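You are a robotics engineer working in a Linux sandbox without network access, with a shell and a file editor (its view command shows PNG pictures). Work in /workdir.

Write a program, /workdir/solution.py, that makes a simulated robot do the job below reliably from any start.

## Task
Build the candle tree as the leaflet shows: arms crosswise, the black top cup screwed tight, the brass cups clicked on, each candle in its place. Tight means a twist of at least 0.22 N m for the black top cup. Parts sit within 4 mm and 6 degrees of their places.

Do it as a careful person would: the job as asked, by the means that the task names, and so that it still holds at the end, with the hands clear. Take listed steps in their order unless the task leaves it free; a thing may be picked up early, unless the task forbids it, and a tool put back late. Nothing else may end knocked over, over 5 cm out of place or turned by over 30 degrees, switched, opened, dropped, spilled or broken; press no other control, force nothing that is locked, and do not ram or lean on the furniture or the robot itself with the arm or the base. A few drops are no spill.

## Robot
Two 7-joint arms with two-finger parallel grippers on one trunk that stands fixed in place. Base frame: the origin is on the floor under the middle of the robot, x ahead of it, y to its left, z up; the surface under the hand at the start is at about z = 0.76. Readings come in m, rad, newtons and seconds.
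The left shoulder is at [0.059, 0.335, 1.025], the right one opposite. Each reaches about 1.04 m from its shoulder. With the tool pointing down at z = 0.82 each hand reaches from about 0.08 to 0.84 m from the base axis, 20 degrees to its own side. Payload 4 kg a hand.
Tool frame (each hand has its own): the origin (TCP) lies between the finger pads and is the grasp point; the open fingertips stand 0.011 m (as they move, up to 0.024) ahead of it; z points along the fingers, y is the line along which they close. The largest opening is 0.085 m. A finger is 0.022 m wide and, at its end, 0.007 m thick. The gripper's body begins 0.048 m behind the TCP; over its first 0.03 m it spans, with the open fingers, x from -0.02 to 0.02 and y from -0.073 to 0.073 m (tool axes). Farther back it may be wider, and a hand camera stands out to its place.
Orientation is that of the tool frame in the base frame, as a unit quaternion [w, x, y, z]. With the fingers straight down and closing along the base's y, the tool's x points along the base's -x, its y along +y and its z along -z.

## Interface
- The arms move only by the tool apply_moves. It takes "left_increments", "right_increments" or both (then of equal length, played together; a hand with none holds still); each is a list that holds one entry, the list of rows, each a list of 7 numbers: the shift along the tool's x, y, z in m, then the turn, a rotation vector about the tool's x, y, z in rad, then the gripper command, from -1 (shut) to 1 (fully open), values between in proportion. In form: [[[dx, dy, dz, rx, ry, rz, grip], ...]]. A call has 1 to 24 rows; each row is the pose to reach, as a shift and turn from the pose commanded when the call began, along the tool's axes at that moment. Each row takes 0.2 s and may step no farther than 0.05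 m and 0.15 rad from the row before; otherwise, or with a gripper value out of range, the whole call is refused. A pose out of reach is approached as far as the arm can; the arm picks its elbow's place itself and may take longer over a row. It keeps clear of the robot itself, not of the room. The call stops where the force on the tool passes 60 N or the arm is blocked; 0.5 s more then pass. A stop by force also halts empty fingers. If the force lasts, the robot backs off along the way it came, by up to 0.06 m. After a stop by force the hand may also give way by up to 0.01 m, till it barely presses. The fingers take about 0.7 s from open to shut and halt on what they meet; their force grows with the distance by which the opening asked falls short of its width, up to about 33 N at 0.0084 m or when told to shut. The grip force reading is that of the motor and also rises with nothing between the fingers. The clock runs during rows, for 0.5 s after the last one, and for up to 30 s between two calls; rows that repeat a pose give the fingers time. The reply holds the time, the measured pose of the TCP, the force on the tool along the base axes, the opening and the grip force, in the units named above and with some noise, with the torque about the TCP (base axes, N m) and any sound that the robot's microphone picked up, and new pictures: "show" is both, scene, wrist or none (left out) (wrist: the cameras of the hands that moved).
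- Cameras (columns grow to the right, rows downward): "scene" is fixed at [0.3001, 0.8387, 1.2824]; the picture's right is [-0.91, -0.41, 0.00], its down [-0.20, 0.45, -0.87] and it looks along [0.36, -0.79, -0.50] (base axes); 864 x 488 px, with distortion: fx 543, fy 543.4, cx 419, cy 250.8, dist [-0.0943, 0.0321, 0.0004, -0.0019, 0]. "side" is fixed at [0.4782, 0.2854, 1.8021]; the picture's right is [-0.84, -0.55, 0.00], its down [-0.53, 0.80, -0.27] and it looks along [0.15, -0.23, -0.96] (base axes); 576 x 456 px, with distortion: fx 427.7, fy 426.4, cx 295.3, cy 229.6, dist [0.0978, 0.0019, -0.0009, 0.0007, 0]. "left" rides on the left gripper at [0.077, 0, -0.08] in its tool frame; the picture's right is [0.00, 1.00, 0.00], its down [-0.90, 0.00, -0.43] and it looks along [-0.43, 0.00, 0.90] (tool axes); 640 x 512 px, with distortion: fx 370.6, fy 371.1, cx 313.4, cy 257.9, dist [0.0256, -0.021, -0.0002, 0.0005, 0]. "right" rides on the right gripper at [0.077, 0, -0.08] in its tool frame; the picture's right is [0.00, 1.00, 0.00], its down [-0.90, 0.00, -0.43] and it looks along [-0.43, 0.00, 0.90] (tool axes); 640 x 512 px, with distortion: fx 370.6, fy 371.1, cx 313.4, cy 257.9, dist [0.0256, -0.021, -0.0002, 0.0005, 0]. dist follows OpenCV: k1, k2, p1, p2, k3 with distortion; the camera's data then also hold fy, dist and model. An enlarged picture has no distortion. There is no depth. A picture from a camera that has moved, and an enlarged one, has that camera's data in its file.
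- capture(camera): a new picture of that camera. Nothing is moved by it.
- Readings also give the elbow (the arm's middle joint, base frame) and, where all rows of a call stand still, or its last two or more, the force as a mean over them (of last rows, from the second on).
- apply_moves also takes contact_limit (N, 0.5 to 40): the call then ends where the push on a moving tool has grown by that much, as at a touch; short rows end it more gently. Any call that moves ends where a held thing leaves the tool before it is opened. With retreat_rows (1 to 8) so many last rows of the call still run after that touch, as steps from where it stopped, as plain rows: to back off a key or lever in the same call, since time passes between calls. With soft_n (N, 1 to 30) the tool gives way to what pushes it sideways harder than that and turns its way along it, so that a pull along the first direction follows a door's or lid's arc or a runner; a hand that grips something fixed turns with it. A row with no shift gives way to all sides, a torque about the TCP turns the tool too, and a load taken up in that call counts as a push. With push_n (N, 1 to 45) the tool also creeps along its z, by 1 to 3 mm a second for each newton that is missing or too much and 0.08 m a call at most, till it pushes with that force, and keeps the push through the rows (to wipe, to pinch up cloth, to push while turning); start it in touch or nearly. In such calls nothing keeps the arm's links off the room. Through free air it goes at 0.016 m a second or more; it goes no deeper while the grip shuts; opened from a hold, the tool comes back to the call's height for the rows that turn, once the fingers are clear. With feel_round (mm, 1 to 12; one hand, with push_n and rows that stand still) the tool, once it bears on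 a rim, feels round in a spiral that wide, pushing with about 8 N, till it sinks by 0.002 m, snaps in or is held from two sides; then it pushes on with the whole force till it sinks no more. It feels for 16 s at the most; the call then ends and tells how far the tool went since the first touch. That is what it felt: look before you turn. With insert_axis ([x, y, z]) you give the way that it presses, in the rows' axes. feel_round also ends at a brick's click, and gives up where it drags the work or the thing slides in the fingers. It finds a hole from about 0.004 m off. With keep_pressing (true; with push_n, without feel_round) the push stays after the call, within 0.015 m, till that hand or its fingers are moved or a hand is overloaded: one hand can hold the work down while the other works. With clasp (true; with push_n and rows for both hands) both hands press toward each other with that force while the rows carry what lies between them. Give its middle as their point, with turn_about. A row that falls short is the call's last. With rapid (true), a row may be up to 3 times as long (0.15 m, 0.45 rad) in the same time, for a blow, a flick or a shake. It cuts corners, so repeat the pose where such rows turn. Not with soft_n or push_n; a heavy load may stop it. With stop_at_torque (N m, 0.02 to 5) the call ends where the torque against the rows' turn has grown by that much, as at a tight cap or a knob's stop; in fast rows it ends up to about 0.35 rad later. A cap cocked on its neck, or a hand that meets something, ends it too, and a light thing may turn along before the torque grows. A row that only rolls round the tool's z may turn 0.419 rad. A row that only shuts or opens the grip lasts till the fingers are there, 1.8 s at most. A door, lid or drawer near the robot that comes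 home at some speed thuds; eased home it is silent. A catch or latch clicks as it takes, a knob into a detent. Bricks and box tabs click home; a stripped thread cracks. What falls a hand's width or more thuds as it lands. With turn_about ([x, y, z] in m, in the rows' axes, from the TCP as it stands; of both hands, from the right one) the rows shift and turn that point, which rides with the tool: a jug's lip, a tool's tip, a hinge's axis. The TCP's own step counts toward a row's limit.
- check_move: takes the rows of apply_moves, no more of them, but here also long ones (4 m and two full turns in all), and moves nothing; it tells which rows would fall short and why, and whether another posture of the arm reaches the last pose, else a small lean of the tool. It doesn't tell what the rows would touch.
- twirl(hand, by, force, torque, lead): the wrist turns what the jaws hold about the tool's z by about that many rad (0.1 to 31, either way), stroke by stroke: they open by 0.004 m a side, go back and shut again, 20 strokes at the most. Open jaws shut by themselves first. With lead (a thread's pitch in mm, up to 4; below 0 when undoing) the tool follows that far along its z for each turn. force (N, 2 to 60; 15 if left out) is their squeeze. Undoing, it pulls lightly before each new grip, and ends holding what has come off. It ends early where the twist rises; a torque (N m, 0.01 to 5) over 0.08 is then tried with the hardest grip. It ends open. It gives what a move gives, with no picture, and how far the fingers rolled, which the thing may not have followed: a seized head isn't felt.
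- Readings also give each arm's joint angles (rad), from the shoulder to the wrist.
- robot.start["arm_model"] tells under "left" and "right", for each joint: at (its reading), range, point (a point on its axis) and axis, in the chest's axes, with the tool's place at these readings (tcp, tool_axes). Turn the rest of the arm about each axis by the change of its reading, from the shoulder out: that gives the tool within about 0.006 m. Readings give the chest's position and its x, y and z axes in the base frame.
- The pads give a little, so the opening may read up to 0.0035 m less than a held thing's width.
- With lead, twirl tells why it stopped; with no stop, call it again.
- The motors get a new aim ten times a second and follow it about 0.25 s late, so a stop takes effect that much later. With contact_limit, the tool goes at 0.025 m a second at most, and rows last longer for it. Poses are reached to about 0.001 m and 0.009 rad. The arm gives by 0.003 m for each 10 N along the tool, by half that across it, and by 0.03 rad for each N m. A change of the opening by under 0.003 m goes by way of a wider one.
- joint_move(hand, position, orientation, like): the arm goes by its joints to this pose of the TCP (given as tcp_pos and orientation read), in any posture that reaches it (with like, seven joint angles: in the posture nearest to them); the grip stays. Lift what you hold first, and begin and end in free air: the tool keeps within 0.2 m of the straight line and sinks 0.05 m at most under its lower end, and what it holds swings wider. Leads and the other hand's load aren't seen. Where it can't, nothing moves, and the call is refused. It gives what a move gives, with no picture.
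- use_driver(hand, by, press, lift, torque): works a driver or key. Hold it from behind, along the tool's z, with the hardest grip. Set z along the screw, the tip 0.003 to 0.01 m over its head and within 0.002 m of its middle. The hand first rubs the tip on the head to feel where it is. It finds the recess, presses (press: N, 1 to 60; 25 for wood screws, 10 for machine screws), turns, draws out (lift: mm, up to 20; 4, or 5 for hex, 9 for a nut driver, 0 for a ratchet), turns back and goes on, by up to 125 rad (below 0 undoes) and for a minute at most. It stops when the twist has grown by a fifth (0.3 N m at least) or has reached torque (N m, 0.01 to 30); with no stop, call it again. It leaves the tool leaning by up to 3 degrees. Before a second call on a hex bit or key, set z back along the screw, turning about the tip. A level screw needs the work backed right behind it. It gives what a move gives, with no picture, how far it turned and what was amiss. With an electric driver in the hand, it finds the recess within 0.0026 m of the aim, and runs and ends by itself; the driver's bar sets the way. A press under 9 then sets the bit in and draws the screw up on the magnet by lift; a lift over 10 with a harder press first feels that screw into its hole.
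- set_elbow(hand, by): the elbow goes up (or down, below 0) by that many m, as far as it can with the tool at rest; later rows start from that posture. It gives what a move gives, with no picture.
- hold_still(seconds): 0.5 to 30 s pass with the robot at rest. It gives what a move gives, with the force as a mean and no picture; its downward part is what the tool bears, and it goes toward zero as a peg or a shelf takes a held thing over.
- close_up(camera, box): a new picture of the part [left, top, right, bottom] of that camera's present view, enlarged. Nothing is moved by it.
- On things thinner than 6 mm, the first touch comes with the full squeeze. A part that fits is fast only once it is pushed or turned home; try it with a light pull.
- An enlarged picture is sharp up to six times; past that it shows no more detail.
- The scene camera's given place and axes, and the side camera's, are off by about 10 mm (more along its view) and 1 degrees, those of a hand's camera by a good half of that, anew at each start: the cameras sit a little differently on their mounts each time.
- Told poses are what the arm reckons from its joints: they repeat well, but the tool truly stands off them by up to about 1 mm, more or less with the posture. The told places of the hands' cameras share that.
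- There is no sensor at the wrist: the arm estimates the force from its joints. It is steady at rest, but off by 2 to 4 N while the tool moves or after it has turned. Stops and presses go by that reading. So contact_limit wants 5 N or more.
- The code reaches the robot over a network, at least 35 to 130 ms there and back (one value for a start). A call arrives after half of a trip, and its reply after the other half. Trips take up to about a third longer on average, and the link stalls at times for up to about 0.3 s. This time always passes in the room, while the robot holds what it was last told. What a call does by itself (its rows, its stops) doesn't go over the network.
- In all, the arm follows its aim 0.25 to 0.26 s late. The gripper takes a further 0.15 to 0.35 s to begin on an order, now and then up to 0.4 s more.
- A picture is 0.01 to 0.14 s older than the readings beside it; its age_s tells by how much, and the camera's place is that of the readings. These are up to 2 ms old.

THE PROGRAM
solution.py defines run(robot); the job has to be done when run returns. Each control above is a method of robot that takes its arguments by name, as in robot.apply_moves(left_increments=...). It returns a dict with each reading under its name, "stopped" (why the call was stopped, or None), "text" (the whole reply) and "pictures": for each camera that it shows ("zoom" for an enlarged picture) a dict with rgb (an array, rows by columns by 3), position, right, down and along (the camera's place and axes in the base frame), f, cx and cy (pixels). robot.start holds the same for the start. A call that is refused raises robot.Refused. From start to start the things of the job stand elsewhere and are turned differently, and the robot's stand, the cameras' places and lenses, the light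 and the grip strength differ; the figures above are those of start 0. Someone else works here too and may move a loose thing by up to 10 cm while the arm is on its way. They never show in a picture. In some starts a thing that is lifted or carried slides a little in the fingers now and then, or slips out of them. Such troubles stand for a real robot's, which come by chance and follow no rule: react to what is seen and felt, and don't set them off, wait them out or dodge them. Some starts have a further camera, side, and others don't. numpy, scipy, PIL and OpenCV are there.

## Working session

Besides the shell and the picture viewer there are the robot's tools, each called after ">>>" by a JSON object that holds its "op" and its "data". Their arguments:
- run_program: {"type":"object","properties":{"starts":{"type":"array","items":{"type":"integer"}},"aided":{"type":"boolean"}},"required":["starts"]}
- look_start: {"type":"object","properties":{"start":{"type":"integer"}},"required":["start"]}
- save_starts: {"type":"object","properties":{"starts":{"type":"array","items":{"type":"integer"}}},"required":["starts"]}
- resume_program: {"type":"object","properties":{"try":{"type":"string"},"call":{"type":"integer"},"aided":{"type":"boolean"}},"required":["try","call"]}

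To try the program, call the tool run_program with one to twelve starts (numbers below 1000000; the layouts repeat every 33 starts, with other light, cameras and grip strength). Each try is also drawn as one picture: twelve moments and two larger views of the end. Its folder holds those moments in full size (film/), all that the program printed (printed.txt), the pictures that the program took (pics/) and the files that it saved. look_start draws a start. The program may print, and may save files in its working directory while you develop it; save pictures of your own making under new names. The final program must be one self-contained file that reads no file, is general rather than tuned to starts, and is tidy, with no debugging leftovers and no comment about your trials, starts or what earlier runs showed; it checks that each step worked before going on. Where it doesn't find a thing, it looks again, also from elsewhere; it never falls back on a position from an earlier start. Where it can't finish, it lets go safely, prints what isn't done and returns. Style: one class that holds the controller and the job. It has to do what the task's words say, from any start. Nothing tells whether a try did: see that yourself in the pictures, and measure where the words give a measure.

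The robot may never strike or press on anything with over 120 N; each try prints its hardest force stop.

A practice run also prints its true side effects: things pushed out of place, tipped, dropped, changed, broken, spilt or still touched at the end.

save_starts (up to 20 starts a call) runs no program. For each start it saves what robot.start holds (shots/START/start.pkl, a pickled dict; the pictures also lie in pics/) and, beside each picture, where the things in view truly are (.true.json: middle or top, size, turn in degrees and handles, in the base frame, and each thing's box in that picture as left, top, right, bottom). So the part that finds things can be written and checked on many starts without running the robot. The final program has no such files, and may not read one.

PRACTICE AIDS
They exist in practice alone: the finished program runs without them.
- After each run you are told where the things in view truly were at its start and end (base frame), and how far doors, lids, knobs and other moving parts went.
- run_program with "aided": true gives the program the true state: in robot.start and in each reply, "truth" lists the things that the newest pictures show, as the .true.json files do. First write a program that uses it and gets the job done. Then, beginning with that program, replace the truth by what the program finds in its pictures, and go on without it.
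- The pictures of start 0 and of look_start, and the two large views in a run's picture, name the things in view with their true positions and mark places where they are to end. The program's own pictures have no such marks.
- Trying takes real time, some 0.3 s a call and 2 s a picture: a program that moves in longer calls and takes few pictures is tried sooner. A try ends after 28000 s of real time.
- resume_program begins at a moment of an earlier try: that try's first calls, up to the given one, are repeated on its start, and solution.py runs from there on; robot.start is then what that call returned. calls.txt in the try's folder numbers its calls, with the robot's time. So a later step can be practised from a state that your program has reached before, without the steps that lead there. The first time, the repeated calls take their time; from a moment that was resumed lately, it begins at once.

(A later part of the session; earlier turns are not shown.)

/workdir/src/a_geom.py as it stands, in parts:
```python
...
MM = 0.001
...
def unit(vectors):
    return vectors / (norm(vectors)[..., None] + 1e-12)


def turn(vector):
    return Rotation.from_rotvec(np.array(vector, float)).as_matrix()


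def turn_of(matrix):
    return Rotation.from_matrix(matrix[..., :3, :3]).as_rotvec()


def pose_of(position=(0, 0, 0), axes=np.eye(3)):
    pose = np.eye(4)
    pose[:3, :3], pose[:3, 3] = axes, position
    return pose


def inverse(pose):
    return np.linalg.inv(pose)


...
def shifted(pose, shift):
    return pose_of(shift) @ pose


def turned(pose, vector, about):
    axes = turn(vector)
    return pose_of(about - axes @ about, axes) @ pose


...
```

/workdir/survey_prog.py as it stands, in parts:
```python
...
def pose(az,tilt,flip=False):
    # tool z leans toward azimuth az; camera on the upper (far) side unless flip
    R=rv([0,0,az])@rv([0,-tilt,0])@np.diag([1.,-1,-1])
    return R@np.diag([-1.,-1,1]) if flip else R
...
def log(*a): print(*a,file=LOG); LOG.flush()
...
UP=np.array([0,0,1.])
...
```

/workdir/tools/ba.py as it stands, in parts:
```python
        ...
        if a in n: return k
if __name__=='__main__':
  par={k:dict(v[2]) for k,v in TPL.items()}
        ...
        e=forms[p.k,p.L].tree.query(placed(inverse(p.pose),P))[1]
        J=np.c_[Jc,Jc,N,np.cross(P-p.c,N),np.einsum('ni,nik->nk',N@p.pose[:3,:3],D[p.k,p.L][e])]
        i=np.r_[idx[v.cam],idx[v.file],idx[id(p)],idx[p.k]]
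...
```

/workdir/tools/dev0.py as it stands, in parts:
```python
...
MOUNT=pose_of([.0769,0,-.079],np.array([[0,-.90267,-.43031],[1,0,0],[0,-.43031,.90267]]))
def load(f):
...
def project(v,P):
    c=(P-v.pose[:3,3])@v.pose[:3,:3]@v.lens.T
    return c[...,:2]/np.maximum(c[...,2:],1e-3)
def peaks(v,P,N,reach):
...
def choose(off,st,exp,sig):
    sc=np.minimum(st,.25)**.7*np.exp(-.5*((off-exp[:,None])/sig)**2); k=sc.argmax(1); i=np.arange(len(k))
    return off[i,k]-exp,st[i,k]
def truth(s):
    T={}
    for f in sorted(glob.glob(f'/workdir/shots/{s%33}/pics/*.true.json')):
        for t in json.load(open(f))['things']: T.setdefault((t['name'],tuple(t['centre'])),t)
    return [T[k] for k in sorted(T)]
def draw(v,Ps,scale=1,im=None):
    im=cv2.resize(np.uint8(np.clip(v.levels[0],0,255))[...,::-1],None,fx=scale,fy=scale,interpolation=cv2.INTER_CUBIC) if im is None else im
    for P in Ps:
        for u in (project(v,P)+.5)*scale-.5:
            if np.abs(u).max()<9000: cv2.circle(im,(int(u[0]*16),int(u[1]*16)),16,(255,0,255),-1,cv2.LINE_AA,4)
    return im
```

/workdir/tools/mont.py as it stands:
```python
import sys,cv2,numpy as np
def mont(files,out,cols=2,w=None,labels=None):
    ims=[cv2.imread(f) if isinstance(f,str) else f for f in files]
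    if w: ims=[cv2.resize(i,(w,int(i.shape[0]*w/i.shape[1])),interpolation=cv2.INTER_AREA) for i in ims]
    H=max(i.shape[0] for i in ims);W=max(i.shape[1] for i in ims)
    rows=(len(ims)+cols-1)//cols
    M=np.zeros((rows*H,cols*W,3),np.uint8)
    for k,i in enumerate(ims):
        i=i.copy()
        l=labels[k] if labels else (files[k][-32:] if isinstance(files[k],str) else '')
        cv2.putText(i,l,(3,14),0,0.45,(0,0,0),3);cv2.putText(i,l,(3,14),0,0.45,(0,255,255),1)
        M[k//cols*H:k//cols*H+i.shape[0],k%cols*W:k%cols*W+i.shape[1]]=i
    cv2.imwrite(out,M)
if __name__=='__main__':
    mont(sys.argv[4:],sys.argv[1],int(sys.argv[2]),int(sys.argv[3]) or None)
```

View /workdir/v/a.png

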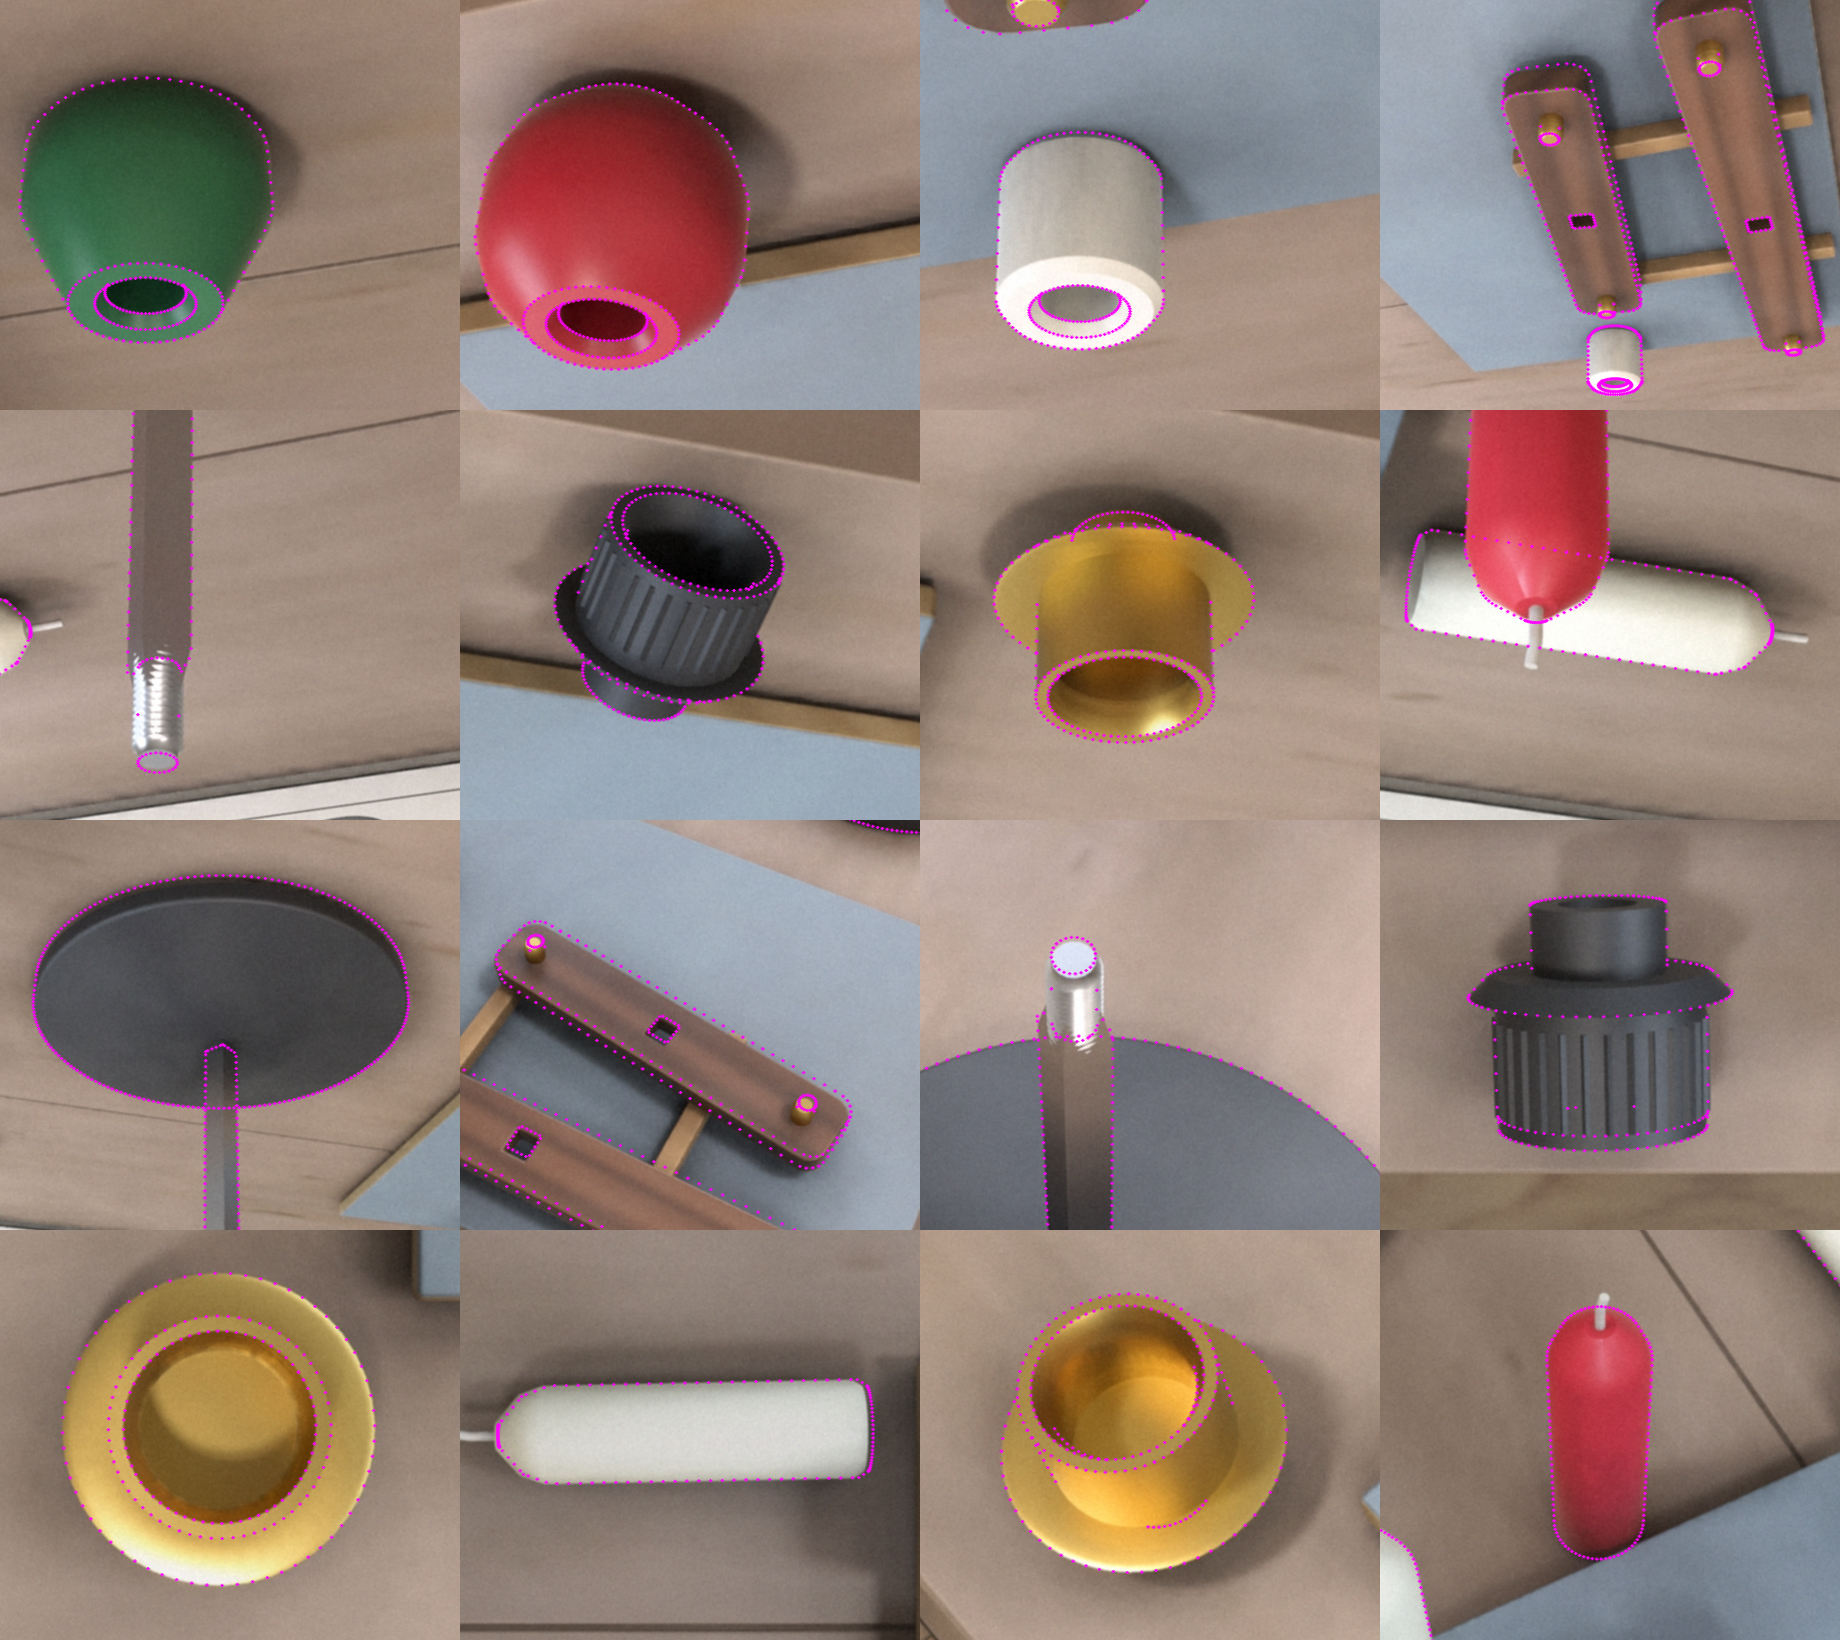

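```bash
cd /workdir && cat > tools/fing.py <<'E'
from dev0 import *
G0=dict(ya=43.5,yb=50.,z0=-26.5,z1=11.,yd=42.6,xe=11.,zf=10.,sa=0.,sb=0.,se=0.,xa=11.)
def lines(g):
    ya,yb,z0,z1,yd,xe,zf,sa,sb,se,xa=[g[k] for k in G0]
    L=[((xa,ya-sa,-25),(xa,ya+sa,6),16),((xa,yb-sb,-25),(xa,yb+sb,6),16),((xa,44.5,z0),(xa,49,z0),4),((-7,yd,z1),(7,yd,z1),10),((-xe,yd-se,-22),(-xe,yd+se,6),12),((10,44.5,zf),(10,48,zf),4)]
    P=np.vstack([np.linspace(a,b,n) for a,b,n in L])*MM; T=np.vstack([[unit(np.subtract(b,a))]*n for a,b,n in L]); I=np.concatenate([[i]*l[2] for i,l in enumerate(L)])
    return np.vstack([P,P*[1,-1,1]]),np.vstack([T,T*[1,-1,1]]),np.r_[I,I]
def meanview(s,h):
    V=[load(f) for f in sorted(glob.glob(f'/workdir/sv/{s}/pics/*_{h}.png'))[1:]]
    return Record(levels=[np.mean([v.levels[l] for v in V],0) for l in range(5)],lens=V[0].lens,pose=MOUNT.copy())
def fit(v,g):
    P,T,I=lines(g); v.pose=MOUNT.copy(); N=unit(np.cross(T,P-MOUNT[:3,3]))
    r=np.arange(-12,12.1,1)*MM; S=np.stack(np.meshgrid(r,r,r),-1).reshape(-1,1,3)
    im=np.log(v.levels[1].mean(2)+20)
    a,b=[cv2.remap(im,(project(v,P+N*d-S)/2).astype('f'),None,cv2.INTER_LINEAR,borderMode=cv2.BORDER_REPLICATE) for d in(-MM,MM)]
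    v.pose=shifted(MOUNT,S[np.minimum(np.abs(a-b),.35).sum(1).argmax(),0])
    for reach in(.002,.0015,.001,.001,.0007,.0007):
        N=unit(np.cross(T,P-v.pose[:3,3])); off,st,px=peaks(v,P,N,reach); r,s=choose(off,st,0.*I,reach/2)
        w=np.minimum(s/.1,1)*(s>.02)/(1+(r/(reach/4))**2)**2/.0001**2
        J=-np.c_[N,np.cross(P-v.pose[:3,3],N)]; pr=1/np.array([.005]*3+[.008]*3)**2
        x0=np.r_[v.pose[:3,3]-MOUNT[:3,3],turn_of(v.pose@inverse(MOUNT))]
        x=np.linalg.solve(J.T@(J*w[:,None])+np.diag(pr),J.T@(w*r)-pr*x0)
        v.pose=shifted(turned(v.pose,x[3:],v.pose[:3,3]),x[:3])
    return P,N,r-J@x,w,I
if __name__=='__main__':
    par,mounts,_,_=pickle.load(open('ba.pkl','rb'))
    V={c:meanview(c[0],{'l':'left','r':'right'}[c[1]]) for c in mounts}; g=dict(G0)
    for it in range(5):
        n=len(g)+48; H=np.zeros((n,n)); b=np.zeros(n); m=len(g); H[range(m),range(m)]=1/1.5**2; b[:m]=-np.array([g[k]-G0[k] for k in g])/1.5**2
        D=np.stack([(lines({**g,k:g[k]+.01})[0]-lines(g)[0])/.01 for k in g],-1)
        for i,(c,v) in enumerate(V.items()):
            P,N,r,w,I=fit(v,g); J=np.c_[np.einsum('ni,nik->nk',N,D),-N,-np.cross(P-v.pose[:3,3],N)]; ix=np.r_[:m,m+6*i:m+6*i+6]
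            H[np.ix_(ix,ix)]+=J.T@(J*w[:,None]); b[ix]+=J.T@(w*r)
            B=MOUNT@pose_of(mounts[c][:3],turn(mounts[c][3:])); e=np.r_[v.pose[:3,3]-B[:3,3],turn_of(v.pose@inverse(B))]; pr=1/np.array([.0005]*3+[.0015]*3)**2
            H[ix[m:],ix[m:]]+=pr; b[ix[m:]]-=pr*e
            if it in(0,4): print(c,e*1e3,'rms %.3f'%(1e3*np.sqrt(w@r**2/w.sum())),np.array([w[I==k].mean()*1e-8 for k in range(6)]))
        x=np.linalg.solve(H,b)
        for k,d in zip(g,x): g[k]=round(float(g[k]+d),2)
        print(g)
    mont([draw(v,[lines(g)[0]],2)[600:] for v in list(V.values())[:2]],'v/a.png',1,None,['']*9)
E
time python3 tools/fing.py
```

```text
(28, 'l') [-1.01  2.71 -1.43 15.67 18.13 11.59] rms 0.082 [0.27 0.39 0.48 0.83 0.21 0.44]
(28, 'r') [ 0.08  1.58 -0.88 10.67  8.51  5.95] rms 0.089 [0.3  0.39 0.59 0.74 0.24 0.33]
(29, 'l') [-1.24  2.49 -0.87 15.14 18.67  7.36] rms 0.082 [0.47 0.43 0.48 0.51 0.19 0.53]
(29, 'r') [ 0.39  1.58 -1.03  8.27  8.53  8.63] rms 0.091 [0.31 0.53 0.11 0.81 0.02 0.38]
(19, 'l') [  2.91   1.42 -10.16  21.52   9.59  13.88] rms 0.095 [0.44 0.34 0.09 0.48 0.21 0.4 ]
(19, 'r') [-0.08  2.29 -0.73 12.38 11.78  7.12] rms 0.081 [0.36 0.42 0.59 0.91 0.22 0.27]
(15, 'l') [-0.53  1.99 -1.36 13.82 17.33  9.78] rms 0.078 [0.32 0.53 0.43 0.83 0.1  0.38]
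(15, 'r') [-0.55  2.42 -1.35 16.05 10.95  5.72] rms 0.089 [0.35 0.31 0.54 0.87 0.26 0.27]
{'ya': 41.39, 'yb': 47.72, 'z0': -27.27, 'z1': 10.61, 'yd': 41.83, 'xe': 10.37, 'zf': 9.63, 'sa': -0.14, 'sb': -0.12, 'se': -0.13, 'xa': 12.9}
{'ya': 40.12, 'yb': 46.27, 'z0': -28.7, 'z1': 12.21, 'yd': 42.58, 'xe': 11.55, 'zf': 9.64, 'sa': -0.13, 'sb': -0.08, 'se': -0.09, 'xa': 14.84}
{'ya': 38.85, 'yb': 44.81, 'z0': -30.24, 'z1': 13.53, 'yd': 43.24, 'xe': 12.7, 'zf': 9.72, 'sa': -0.1, 'sb': -0.04, 'se': -0.06, 'xa': 16.87}
{'ya': 37.4, 'yb': 43.14, 'z0': -32.36, 'z1': 11.64, 'yd': 42.37, 'xe': 10.72, 'zf': 9.79, 'sa': -0.04, 'sb': 0.05, 'se': 0.01, 'xa': 19.17}
(28, 'l') [-1.75  1.62  2.26  2.87  0.63  9.04] rms 0.042 [0.52 0.27 0.03 0.46 0.48 0.55]
(28, 'r') [  1.08  -2.23   2.1  -11.48 -17.51 -11.67] rms 0.076 [0.29 0.27 0.1  0.82 0.67 0.49]
(29, 'l') [ 0.09  0.34  1.86  3.25 -6.1  -2.2 ] rms 0.069 [0.23 0.52 0.06 0.92 0.46 0.62]
(29, 'r') [  0.76   1.38   1.64   6.76 -11.16   7.96] rms 0.078 [0.24 0.5  0.21 0.85 0.29 0.62]
(19, 'l') [  2.42  -4.43  -7.32  -5.63  -0.22 -11.74] rms 0.073 [0.41 0.25 0.1  0.4  0.37 0.18]
(19, 'r') [ 0.28 -0.52  1.72 -4.16 -6.04 -5.04] rms 0.064 [0.31 0.49 0.04 0.9  0.79 0.3 ]
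(15, 'l') [-0.81  0.27  0.6   1.98  4.74  3.61] rms 0.045 [0.57 0.26 0.06 0.91 0.93 0.36]
(15, 'r') [ 0.33  0.84  0.98  7.3  -4.45 -1.96] rms 0.072 [0.26 0.5  0.02 0.87 0.4  0.08]
{'ya': 37.66, 'yb': 43.44, 'z0': -32.34, 'z1': 11.22, 'yd': 42.22, 'xe': 10.21, 'zf': 9.85, 'sa': 0.02, 'sb': 0.07, 'se': 0.05, 'xa': 18.78}
real	0m9.442s
user	0m7.975s
sys	0m1.323s
```

View /workdir/v/a.png

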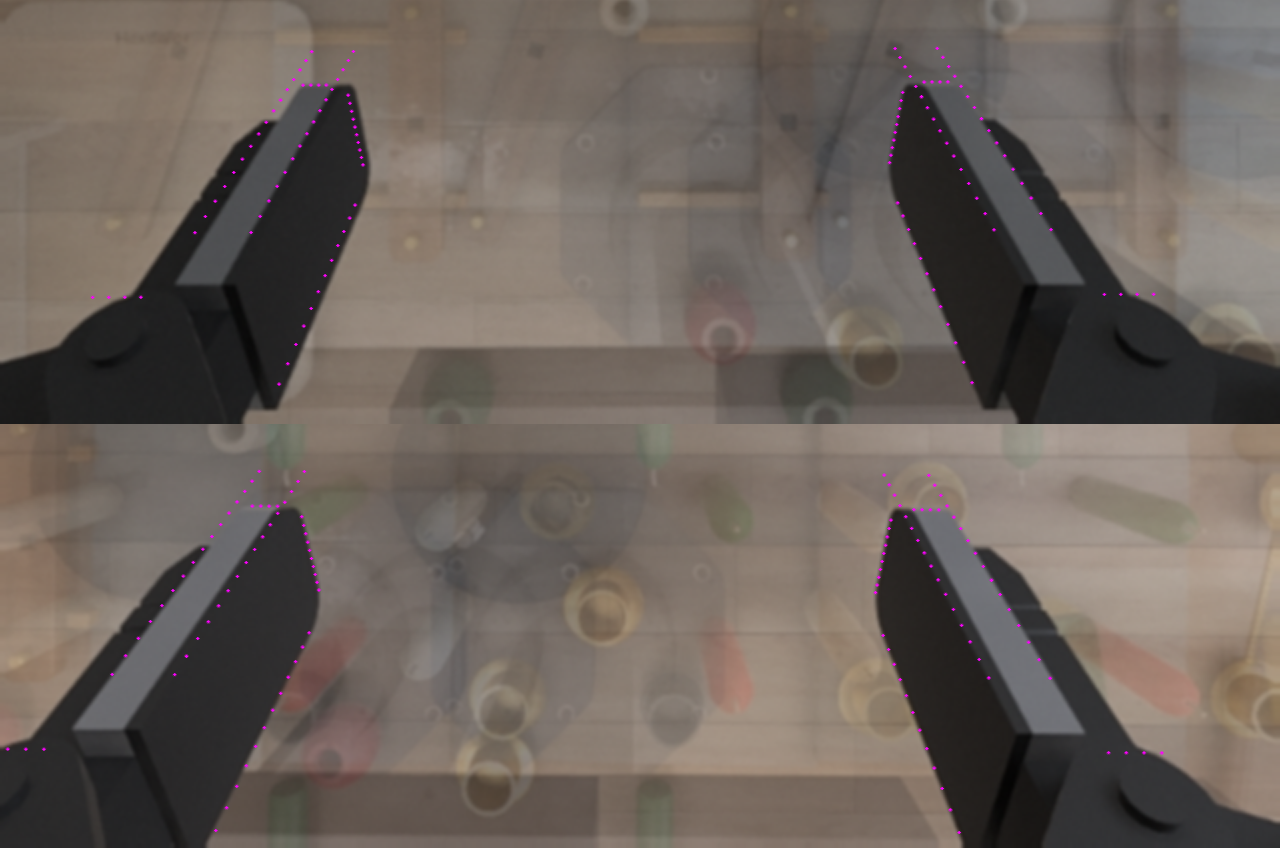

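```bash
cd /workdir && cat > tools/f2.py <<'E'
from fing import *
par,mounts,_,_=pickle.load(open('ba.pkl','rb'))
from scipy.signal import find_peaks
def prof(v,a,b,lo,hi):
    t=np.arange(lo,hi,.05); P=(np.array(a)+t[:,None]*np.array(b))*MM
    c=cv2.remap(v.levels[0].mean(2),project(v,P)[None].astype('f'),None,cv2.INTER_CUBIC)[0]; g=np.abs(np.convolve(np.gradient(c),np.hanning(11),'same'))
    return t[find_peaks(g,height=3.5,distance=8)[0]]
for c in list(mounts)[:5]:
    v=meanview(c[0],{'l':'left','r':'right'}[c[1]]); v.pose=MOUNT@pose_of(mounts[c][:3],turn(mounts[c][3:]))
    for s in(1,-1): print(c,'y@-22',prof(v,(11,0,-22),(0,s,0),40,53),'y@4',prof(v,(11,0,4),(0,s,0),41,53),'z',prof(v,(11,47*s,0),(0,0,1),-30,13),'tip',prof(v,(0,42.6*s,0),(0,0,1),5,15),'low',prof(v,(0,42.6*s,-10),(1,0,0),-15,-5))
E
python3 tools/f2.py
```

```text
(28, 'l') y@-22 [42.7  44.3  49.45 52.9 ] y@4 [44.3  51.85] z [-25.95   7.75] tip [10.55 11.45] low [-10.2]
(28, 'l') y@-22 [44.3 49.4 52.9] y@4 [44.2  49.25] z [-28.4  -26.05   8.  ] tip [11.1] low [-10.65]
(28, 'r') y@-22 [42.6  44.25 49.3  52.9 ] y@4 [42.65 44.2  49.25] z [-26.     8.15  11.7   12.7 ] tip [10.15 11.   11.85 13.15] low [-10.4]
(28, 'r') y@-22 [44.05 49.1  52.35] y@4 [44.05] z [-28.45 -27.95 -26.2    7.3    8.35] tip [11.35] low [-11.1]
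(29, 'l') y@-22 [42.65 44.2  49.3  52.8 ] y@4 [44.2 49.2] z [-28.65 -26.35] tip [10.95] low [-11.35 -10.6 ]
(29, 'l') y@-22 [44.55 49.7  52.9 ] y@4 [44.5  49.55] z [-28.8  -26.2    8.15] tip [10.2  10.65] low [-10.1]
(29, 'r') y@-22 [42.55 44.1  49.2  52.7 ] y@4 [42.45 44.05 49.1 ] z [-26.    7.9] tip [11.3] low [-10.85]
(29, 'r') y@-22 [44.2  49.3  52.85] y@4 [44.15] z [-28.1 -26. ] tip [10.95 11.55 12.6 ] low [-10.85]
(19, 'l') y@-22 [41.5 42.9] y@4 [44.25 49.2  51.2 ] z [-20.25  11.6 ] tip [14.65] low [-9.25]
(19, 'l') y@-22 [49.9] y@4 [44.5  46.25] z [-28.4  -27.5    0.25   1.1    1.55   2.05   2.5    3.4 ] tip [] low []
```

```bash
cd /workdir && python3 - <<'E'
s=open('tools/fing.py').read()
s=s.replace("ya=43.5,yb=50.,z0=-26.5,z1=11.,yd=42.6,xe=11.,zf=10.,sa=0.,sb=0.,se=0.,xa=11.","ya=44.2,yb=49.3,z0=-26.1,z1=11.1,xe=10.7,zf=9.3,sa=0.,sb=0.,se=0.")
s=s.replace("ya,yb,z0,z1,yd,xe,zf,sa,sb,se,xa=[g[k] for k in G0]","ya,yb,z0,z1,xe,zf,sa,sb,se=[g[k] for k in G0]; xa=11; yd=42.6")
s=s.replace("(xa,44.5,z0),(xa,49,z0)","(xa,45,z0),(xa,48.3,z0)").replace("for c in mounts}; g","for c in mounts if c!=(19,'l')}; g").replace("if it in(0,4)","if it==4")
open('tools/fing.py','w').write(s)
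E
python3 tools/fing.py
```

```text
Traceback (most recent call last):
  File "/workdir/tools/fing.py", line 37, in <module>
    x=np.linalg.solve(H,b)
numpy.linalg.LinAlgError: Singular matrix
```

```bash
cd /workdir && sed -i 's/n=len(g)+48/n=len(g)+6*len(V)/' tools/fing.py && python3 tools/fing.py
```

```text
{'ya': 44.15, 'yb': 49.24, 'z0': -26.16, 'z1': 11.14, 'xe': 10.79, 'zf': 9.09, 'sa': -0.01, 'sb': -0.03, 'se': 0.0}
{'ya': 44.14, 'yb': 49.23, 'z0': -26.17, 'z1': 11.14, 'xe': 10.8, 'zf': 9.02, 'sa': -0.01, 'sb': -0.03, 'se': 0.0}
{'ya': 44.14, 'yb': 49.23, 'z0': -26.17, 'z1': 11.14, 'xe': 10.8, 'zf': 9.0, 'sa': -0.01, 'sb': -0.03, 'se': 0.0}
{'ya': 44.14, 'yb': 49.23, 'z0': -26.18, 'z1': 11.14, 'xe': 10.81, 'zf': 8.98, 'sa': -0.01, 'sb': -0.03, 'se': 0.01}
(28, 'l') [-0.36  0.05 -0.07 -0.04  1.59  0.94] rms 0.027 [0.99 0.85 0.99 0.96 0.96 0.63]
(28, 'r') [ 0.08 -0.   -0.09 -0.62 -0.67  1.48] rms 0.023 [0.99 0.86 0.98 0.94 0.98 0.38]
(29, 'l') [-0.45 -0.1   0.31 -0.51  1.38 -2.48] rms 0.027 [0.99 0.86 1.   0.95 0.95 0.61]
(29, 'r') [ 0.    0.11 -0.16  0.21  0.01  0.48] rms 0.026 [0.99 0.88 1.   0.96 0.84 0.42]
(19, 'r') [ 0.2   0.47  0.49  0.48 -2.33  0.68] rms 0.026 [0.97 0.92 0.98 0.96 0.95 0.41]
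(15, 'l') [-0.03 -0.1  -0.03  0.68 -0.16  0.55] rms 0.024 [0.99 0.84 1.   0.97 0.98 0.42]
(15, 'r') [-0.36  0.2  -0.48  1.23  1.41 -1.28] rms 0.028 [0.97 0.87 0.98 0.95 0.97 0.3 ]
{'ya': 44.14, 'yb': 49.23, 'z0': -26.18, 'z1': 11.14, 'xe': 10.81, 'zf': 8.97, 'sa': -0.01, 'sb': -0.03, 'se': 0.01}
```

```bash
cd /workdir && cat > tools/col.py <<'E'
from fing import *
import ba
g={'ya': 44.14, 'yb': 49.23, 'z0': -26.18, 'z1': 11.14, 'xe': 10.81, 'zf': 8.97, 'sa': 0, 'sb': 0, 'se': 0}
par=pickle.load(open('ba.pkl','rb'))[0]
cams={}; S={}; W=[]; med=[]
for s in range(33):
    T=truth(s)
    for h in('left','right'):
        m=meanview(s,h); P,N,r,w,I=fit(m,g); cams[s,h]=m.pose; W.append((round(w.mean()*1e-8,2),s,h[0]))
        for f in sorted(glob.glob(f'sv/{s}/pics/*_{h}.png'))[1:]:
            v=load(f); v.pose=v.tool@m.pose; im=v.levels[0]; L=np.log(im+8)
            a=L[...,0]-L[...,1]; b=L[...,1]-L[...,2]
            t=(np.abs(a-.14)<.08)&(np.abs(b-.08)<.08); t[330:]=0; ref=np.median(L[t],0); med.append([ref[0]-ref[1],ref[1]-ref[2],ref.mean()])
            for t in T:
                if t['tilt']>3: continue
                c=np.array(t['centre']); R=turn(UP*np.radians(t['yaw'])); sz=np.array(t['size'])
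                P=c+(np.random.uniform(-.27,.27,(60,3))*sz)@R.T
                if 'base' in t['name']: P[:,2]=.775
                uv=project(v,P).round().astype(int); uv=uv[((uv>0)&(uv<[639,320])).all(1)]
                S.setdefault(t['name'],[]).append(L[uv[:,1],uv[:,0]]-ref)
            S.setdefault('all',[]).append((L[:330:9,::9]-ref).reshape(-1,3))
pickle.dump(cams,open('cams.pkl','wb'))
print(sorted(W)[:6]); d=np.array([np.r_[c[:3,3]-MOUNT[:3,3],turn_of(c@inverse(MOUNT))] for c in cams.values()])*1e3; print(d.mean(0),d.std(0),np.abs(d).max(0))
med=np.array(med); print(med.mean(0),med.std(0),med.min(0),med.max(0),'within camera',med.reshape(-1,6,3).std(1).mean(0))
ims=[]
for k in S:
    x=np.vstack(S[k]); f=np.c_[x[:,0]-x[:,1],x[:,1]-x[:,2],x.mean(1)]; print('%-20s'%k,*np.percentile(f,[5,50,95],axis=0).T)
x=np.vstack(S['all']); f=np.c_[x[:,0]-x[:,1],x[:,1]-x[:,2],x.mean(1)]; col=np.clip(np.exp(x)*[178,155,143]-8,0,255)[:,::-1]
for (i,j,si,sj) in((0,1,600,600),(0,2,600,200)):
    im=np.full((900,900,3),(60,0,60),np.uint8)
    for t in np.arange(-1,1,.1): im[:,np.clip(int(450+t*si),0,899)]=90; im[np.clip(int(450-t*600+150*(j==1)),0,899)]=90
    im[np.clip(450+150*(j==1)-f[:,j]*sj,0,899).astype(int),np.clip(450+f[:,i]*si,0,899).astype(int)]=col; ims.append(im)
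mont(ims,'v/a.png',2,None,['a,b grid .1','a, light grid .3'])
E
time python3 tools/col.py
```

```text
[(np.float64(0.85), 6, 'r'), (np.float64(0.85), 9, 'l'), (np.float64(0.85), 18, 'r'), (np.float64(0.85), 23, 'r'), (np.float64(0.86), 8, 'r'), (np.float64(0.86), 10, 'r')]
[ 0.16  0.84 -0.16  1.34 -0.15 -0.79] [3.49 3.2  6.27 5.29 5.51 5.56] [ 8.26  8.03 14.96 11.49 14.44 15.65]
[0.12 0.1  4.98] [0.03 0.02 0.11] [0.07 0.02 4.31] [0.2  0.15 5.24] within camera [0.01 0.01 0.06]
brass candle cup     [0.02 0.17 0.3 ] [0.35 0.66 1.06] [-1.06 -0.54  0.02]
candle tree base     [-0.19 -0.13 -0.07] [-0.2  -0.15 -0.09] [-0.92 -0.57 -0.17]
green taper candle   [-1.02 -0.86 -0.62] [0.22 0.34 0.4 ] [-0.95 -0.68 -0.34]
red taper candle     [0.79 1.   1.11] [-0.33 -0.25 -0.13] [-0.74 -0.45 -0.13]
round red bead       [0.57 0.92 1.24] [-0.29 -0.23 -0.11] [-1.84 -0.46 -0.11]
short wooden arm     [0.03 0.13 0.18] [-0.07  0.04  0.11] [-0.82 -0.45 -0.17]
slim white bead      [-0.15 -0.12 -0.08] [-0.12 -0.08 -0.  ] [-1.28  0.27  0.58]
white taper candle   [-0.15 -0.11 -0.06] [-0.09 -0.04  0.03] [0.   0.36 0.55]
wide green bead      [-0.87 -0.71 -0.49] [0.11 0.22 0.32] [-1.86 -0.59 -0.21]
all                  [-0.22 -0.01  0.06] [-0.19 -0.02  0.1 ] [-0.59  0.    0.42]
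black top cup        [-0.19 -0.12 -0.04] [-0.21 -0.14 -0.05] [-2.   -1.29 -0.61]
long wooden arm      [0.09 0.15 0.19] [-0.    0.06  0.12] [-0.66 -0.36 -0.17]
real	0m38.086s
user	0m31.786s
sys	0m5.094s
```

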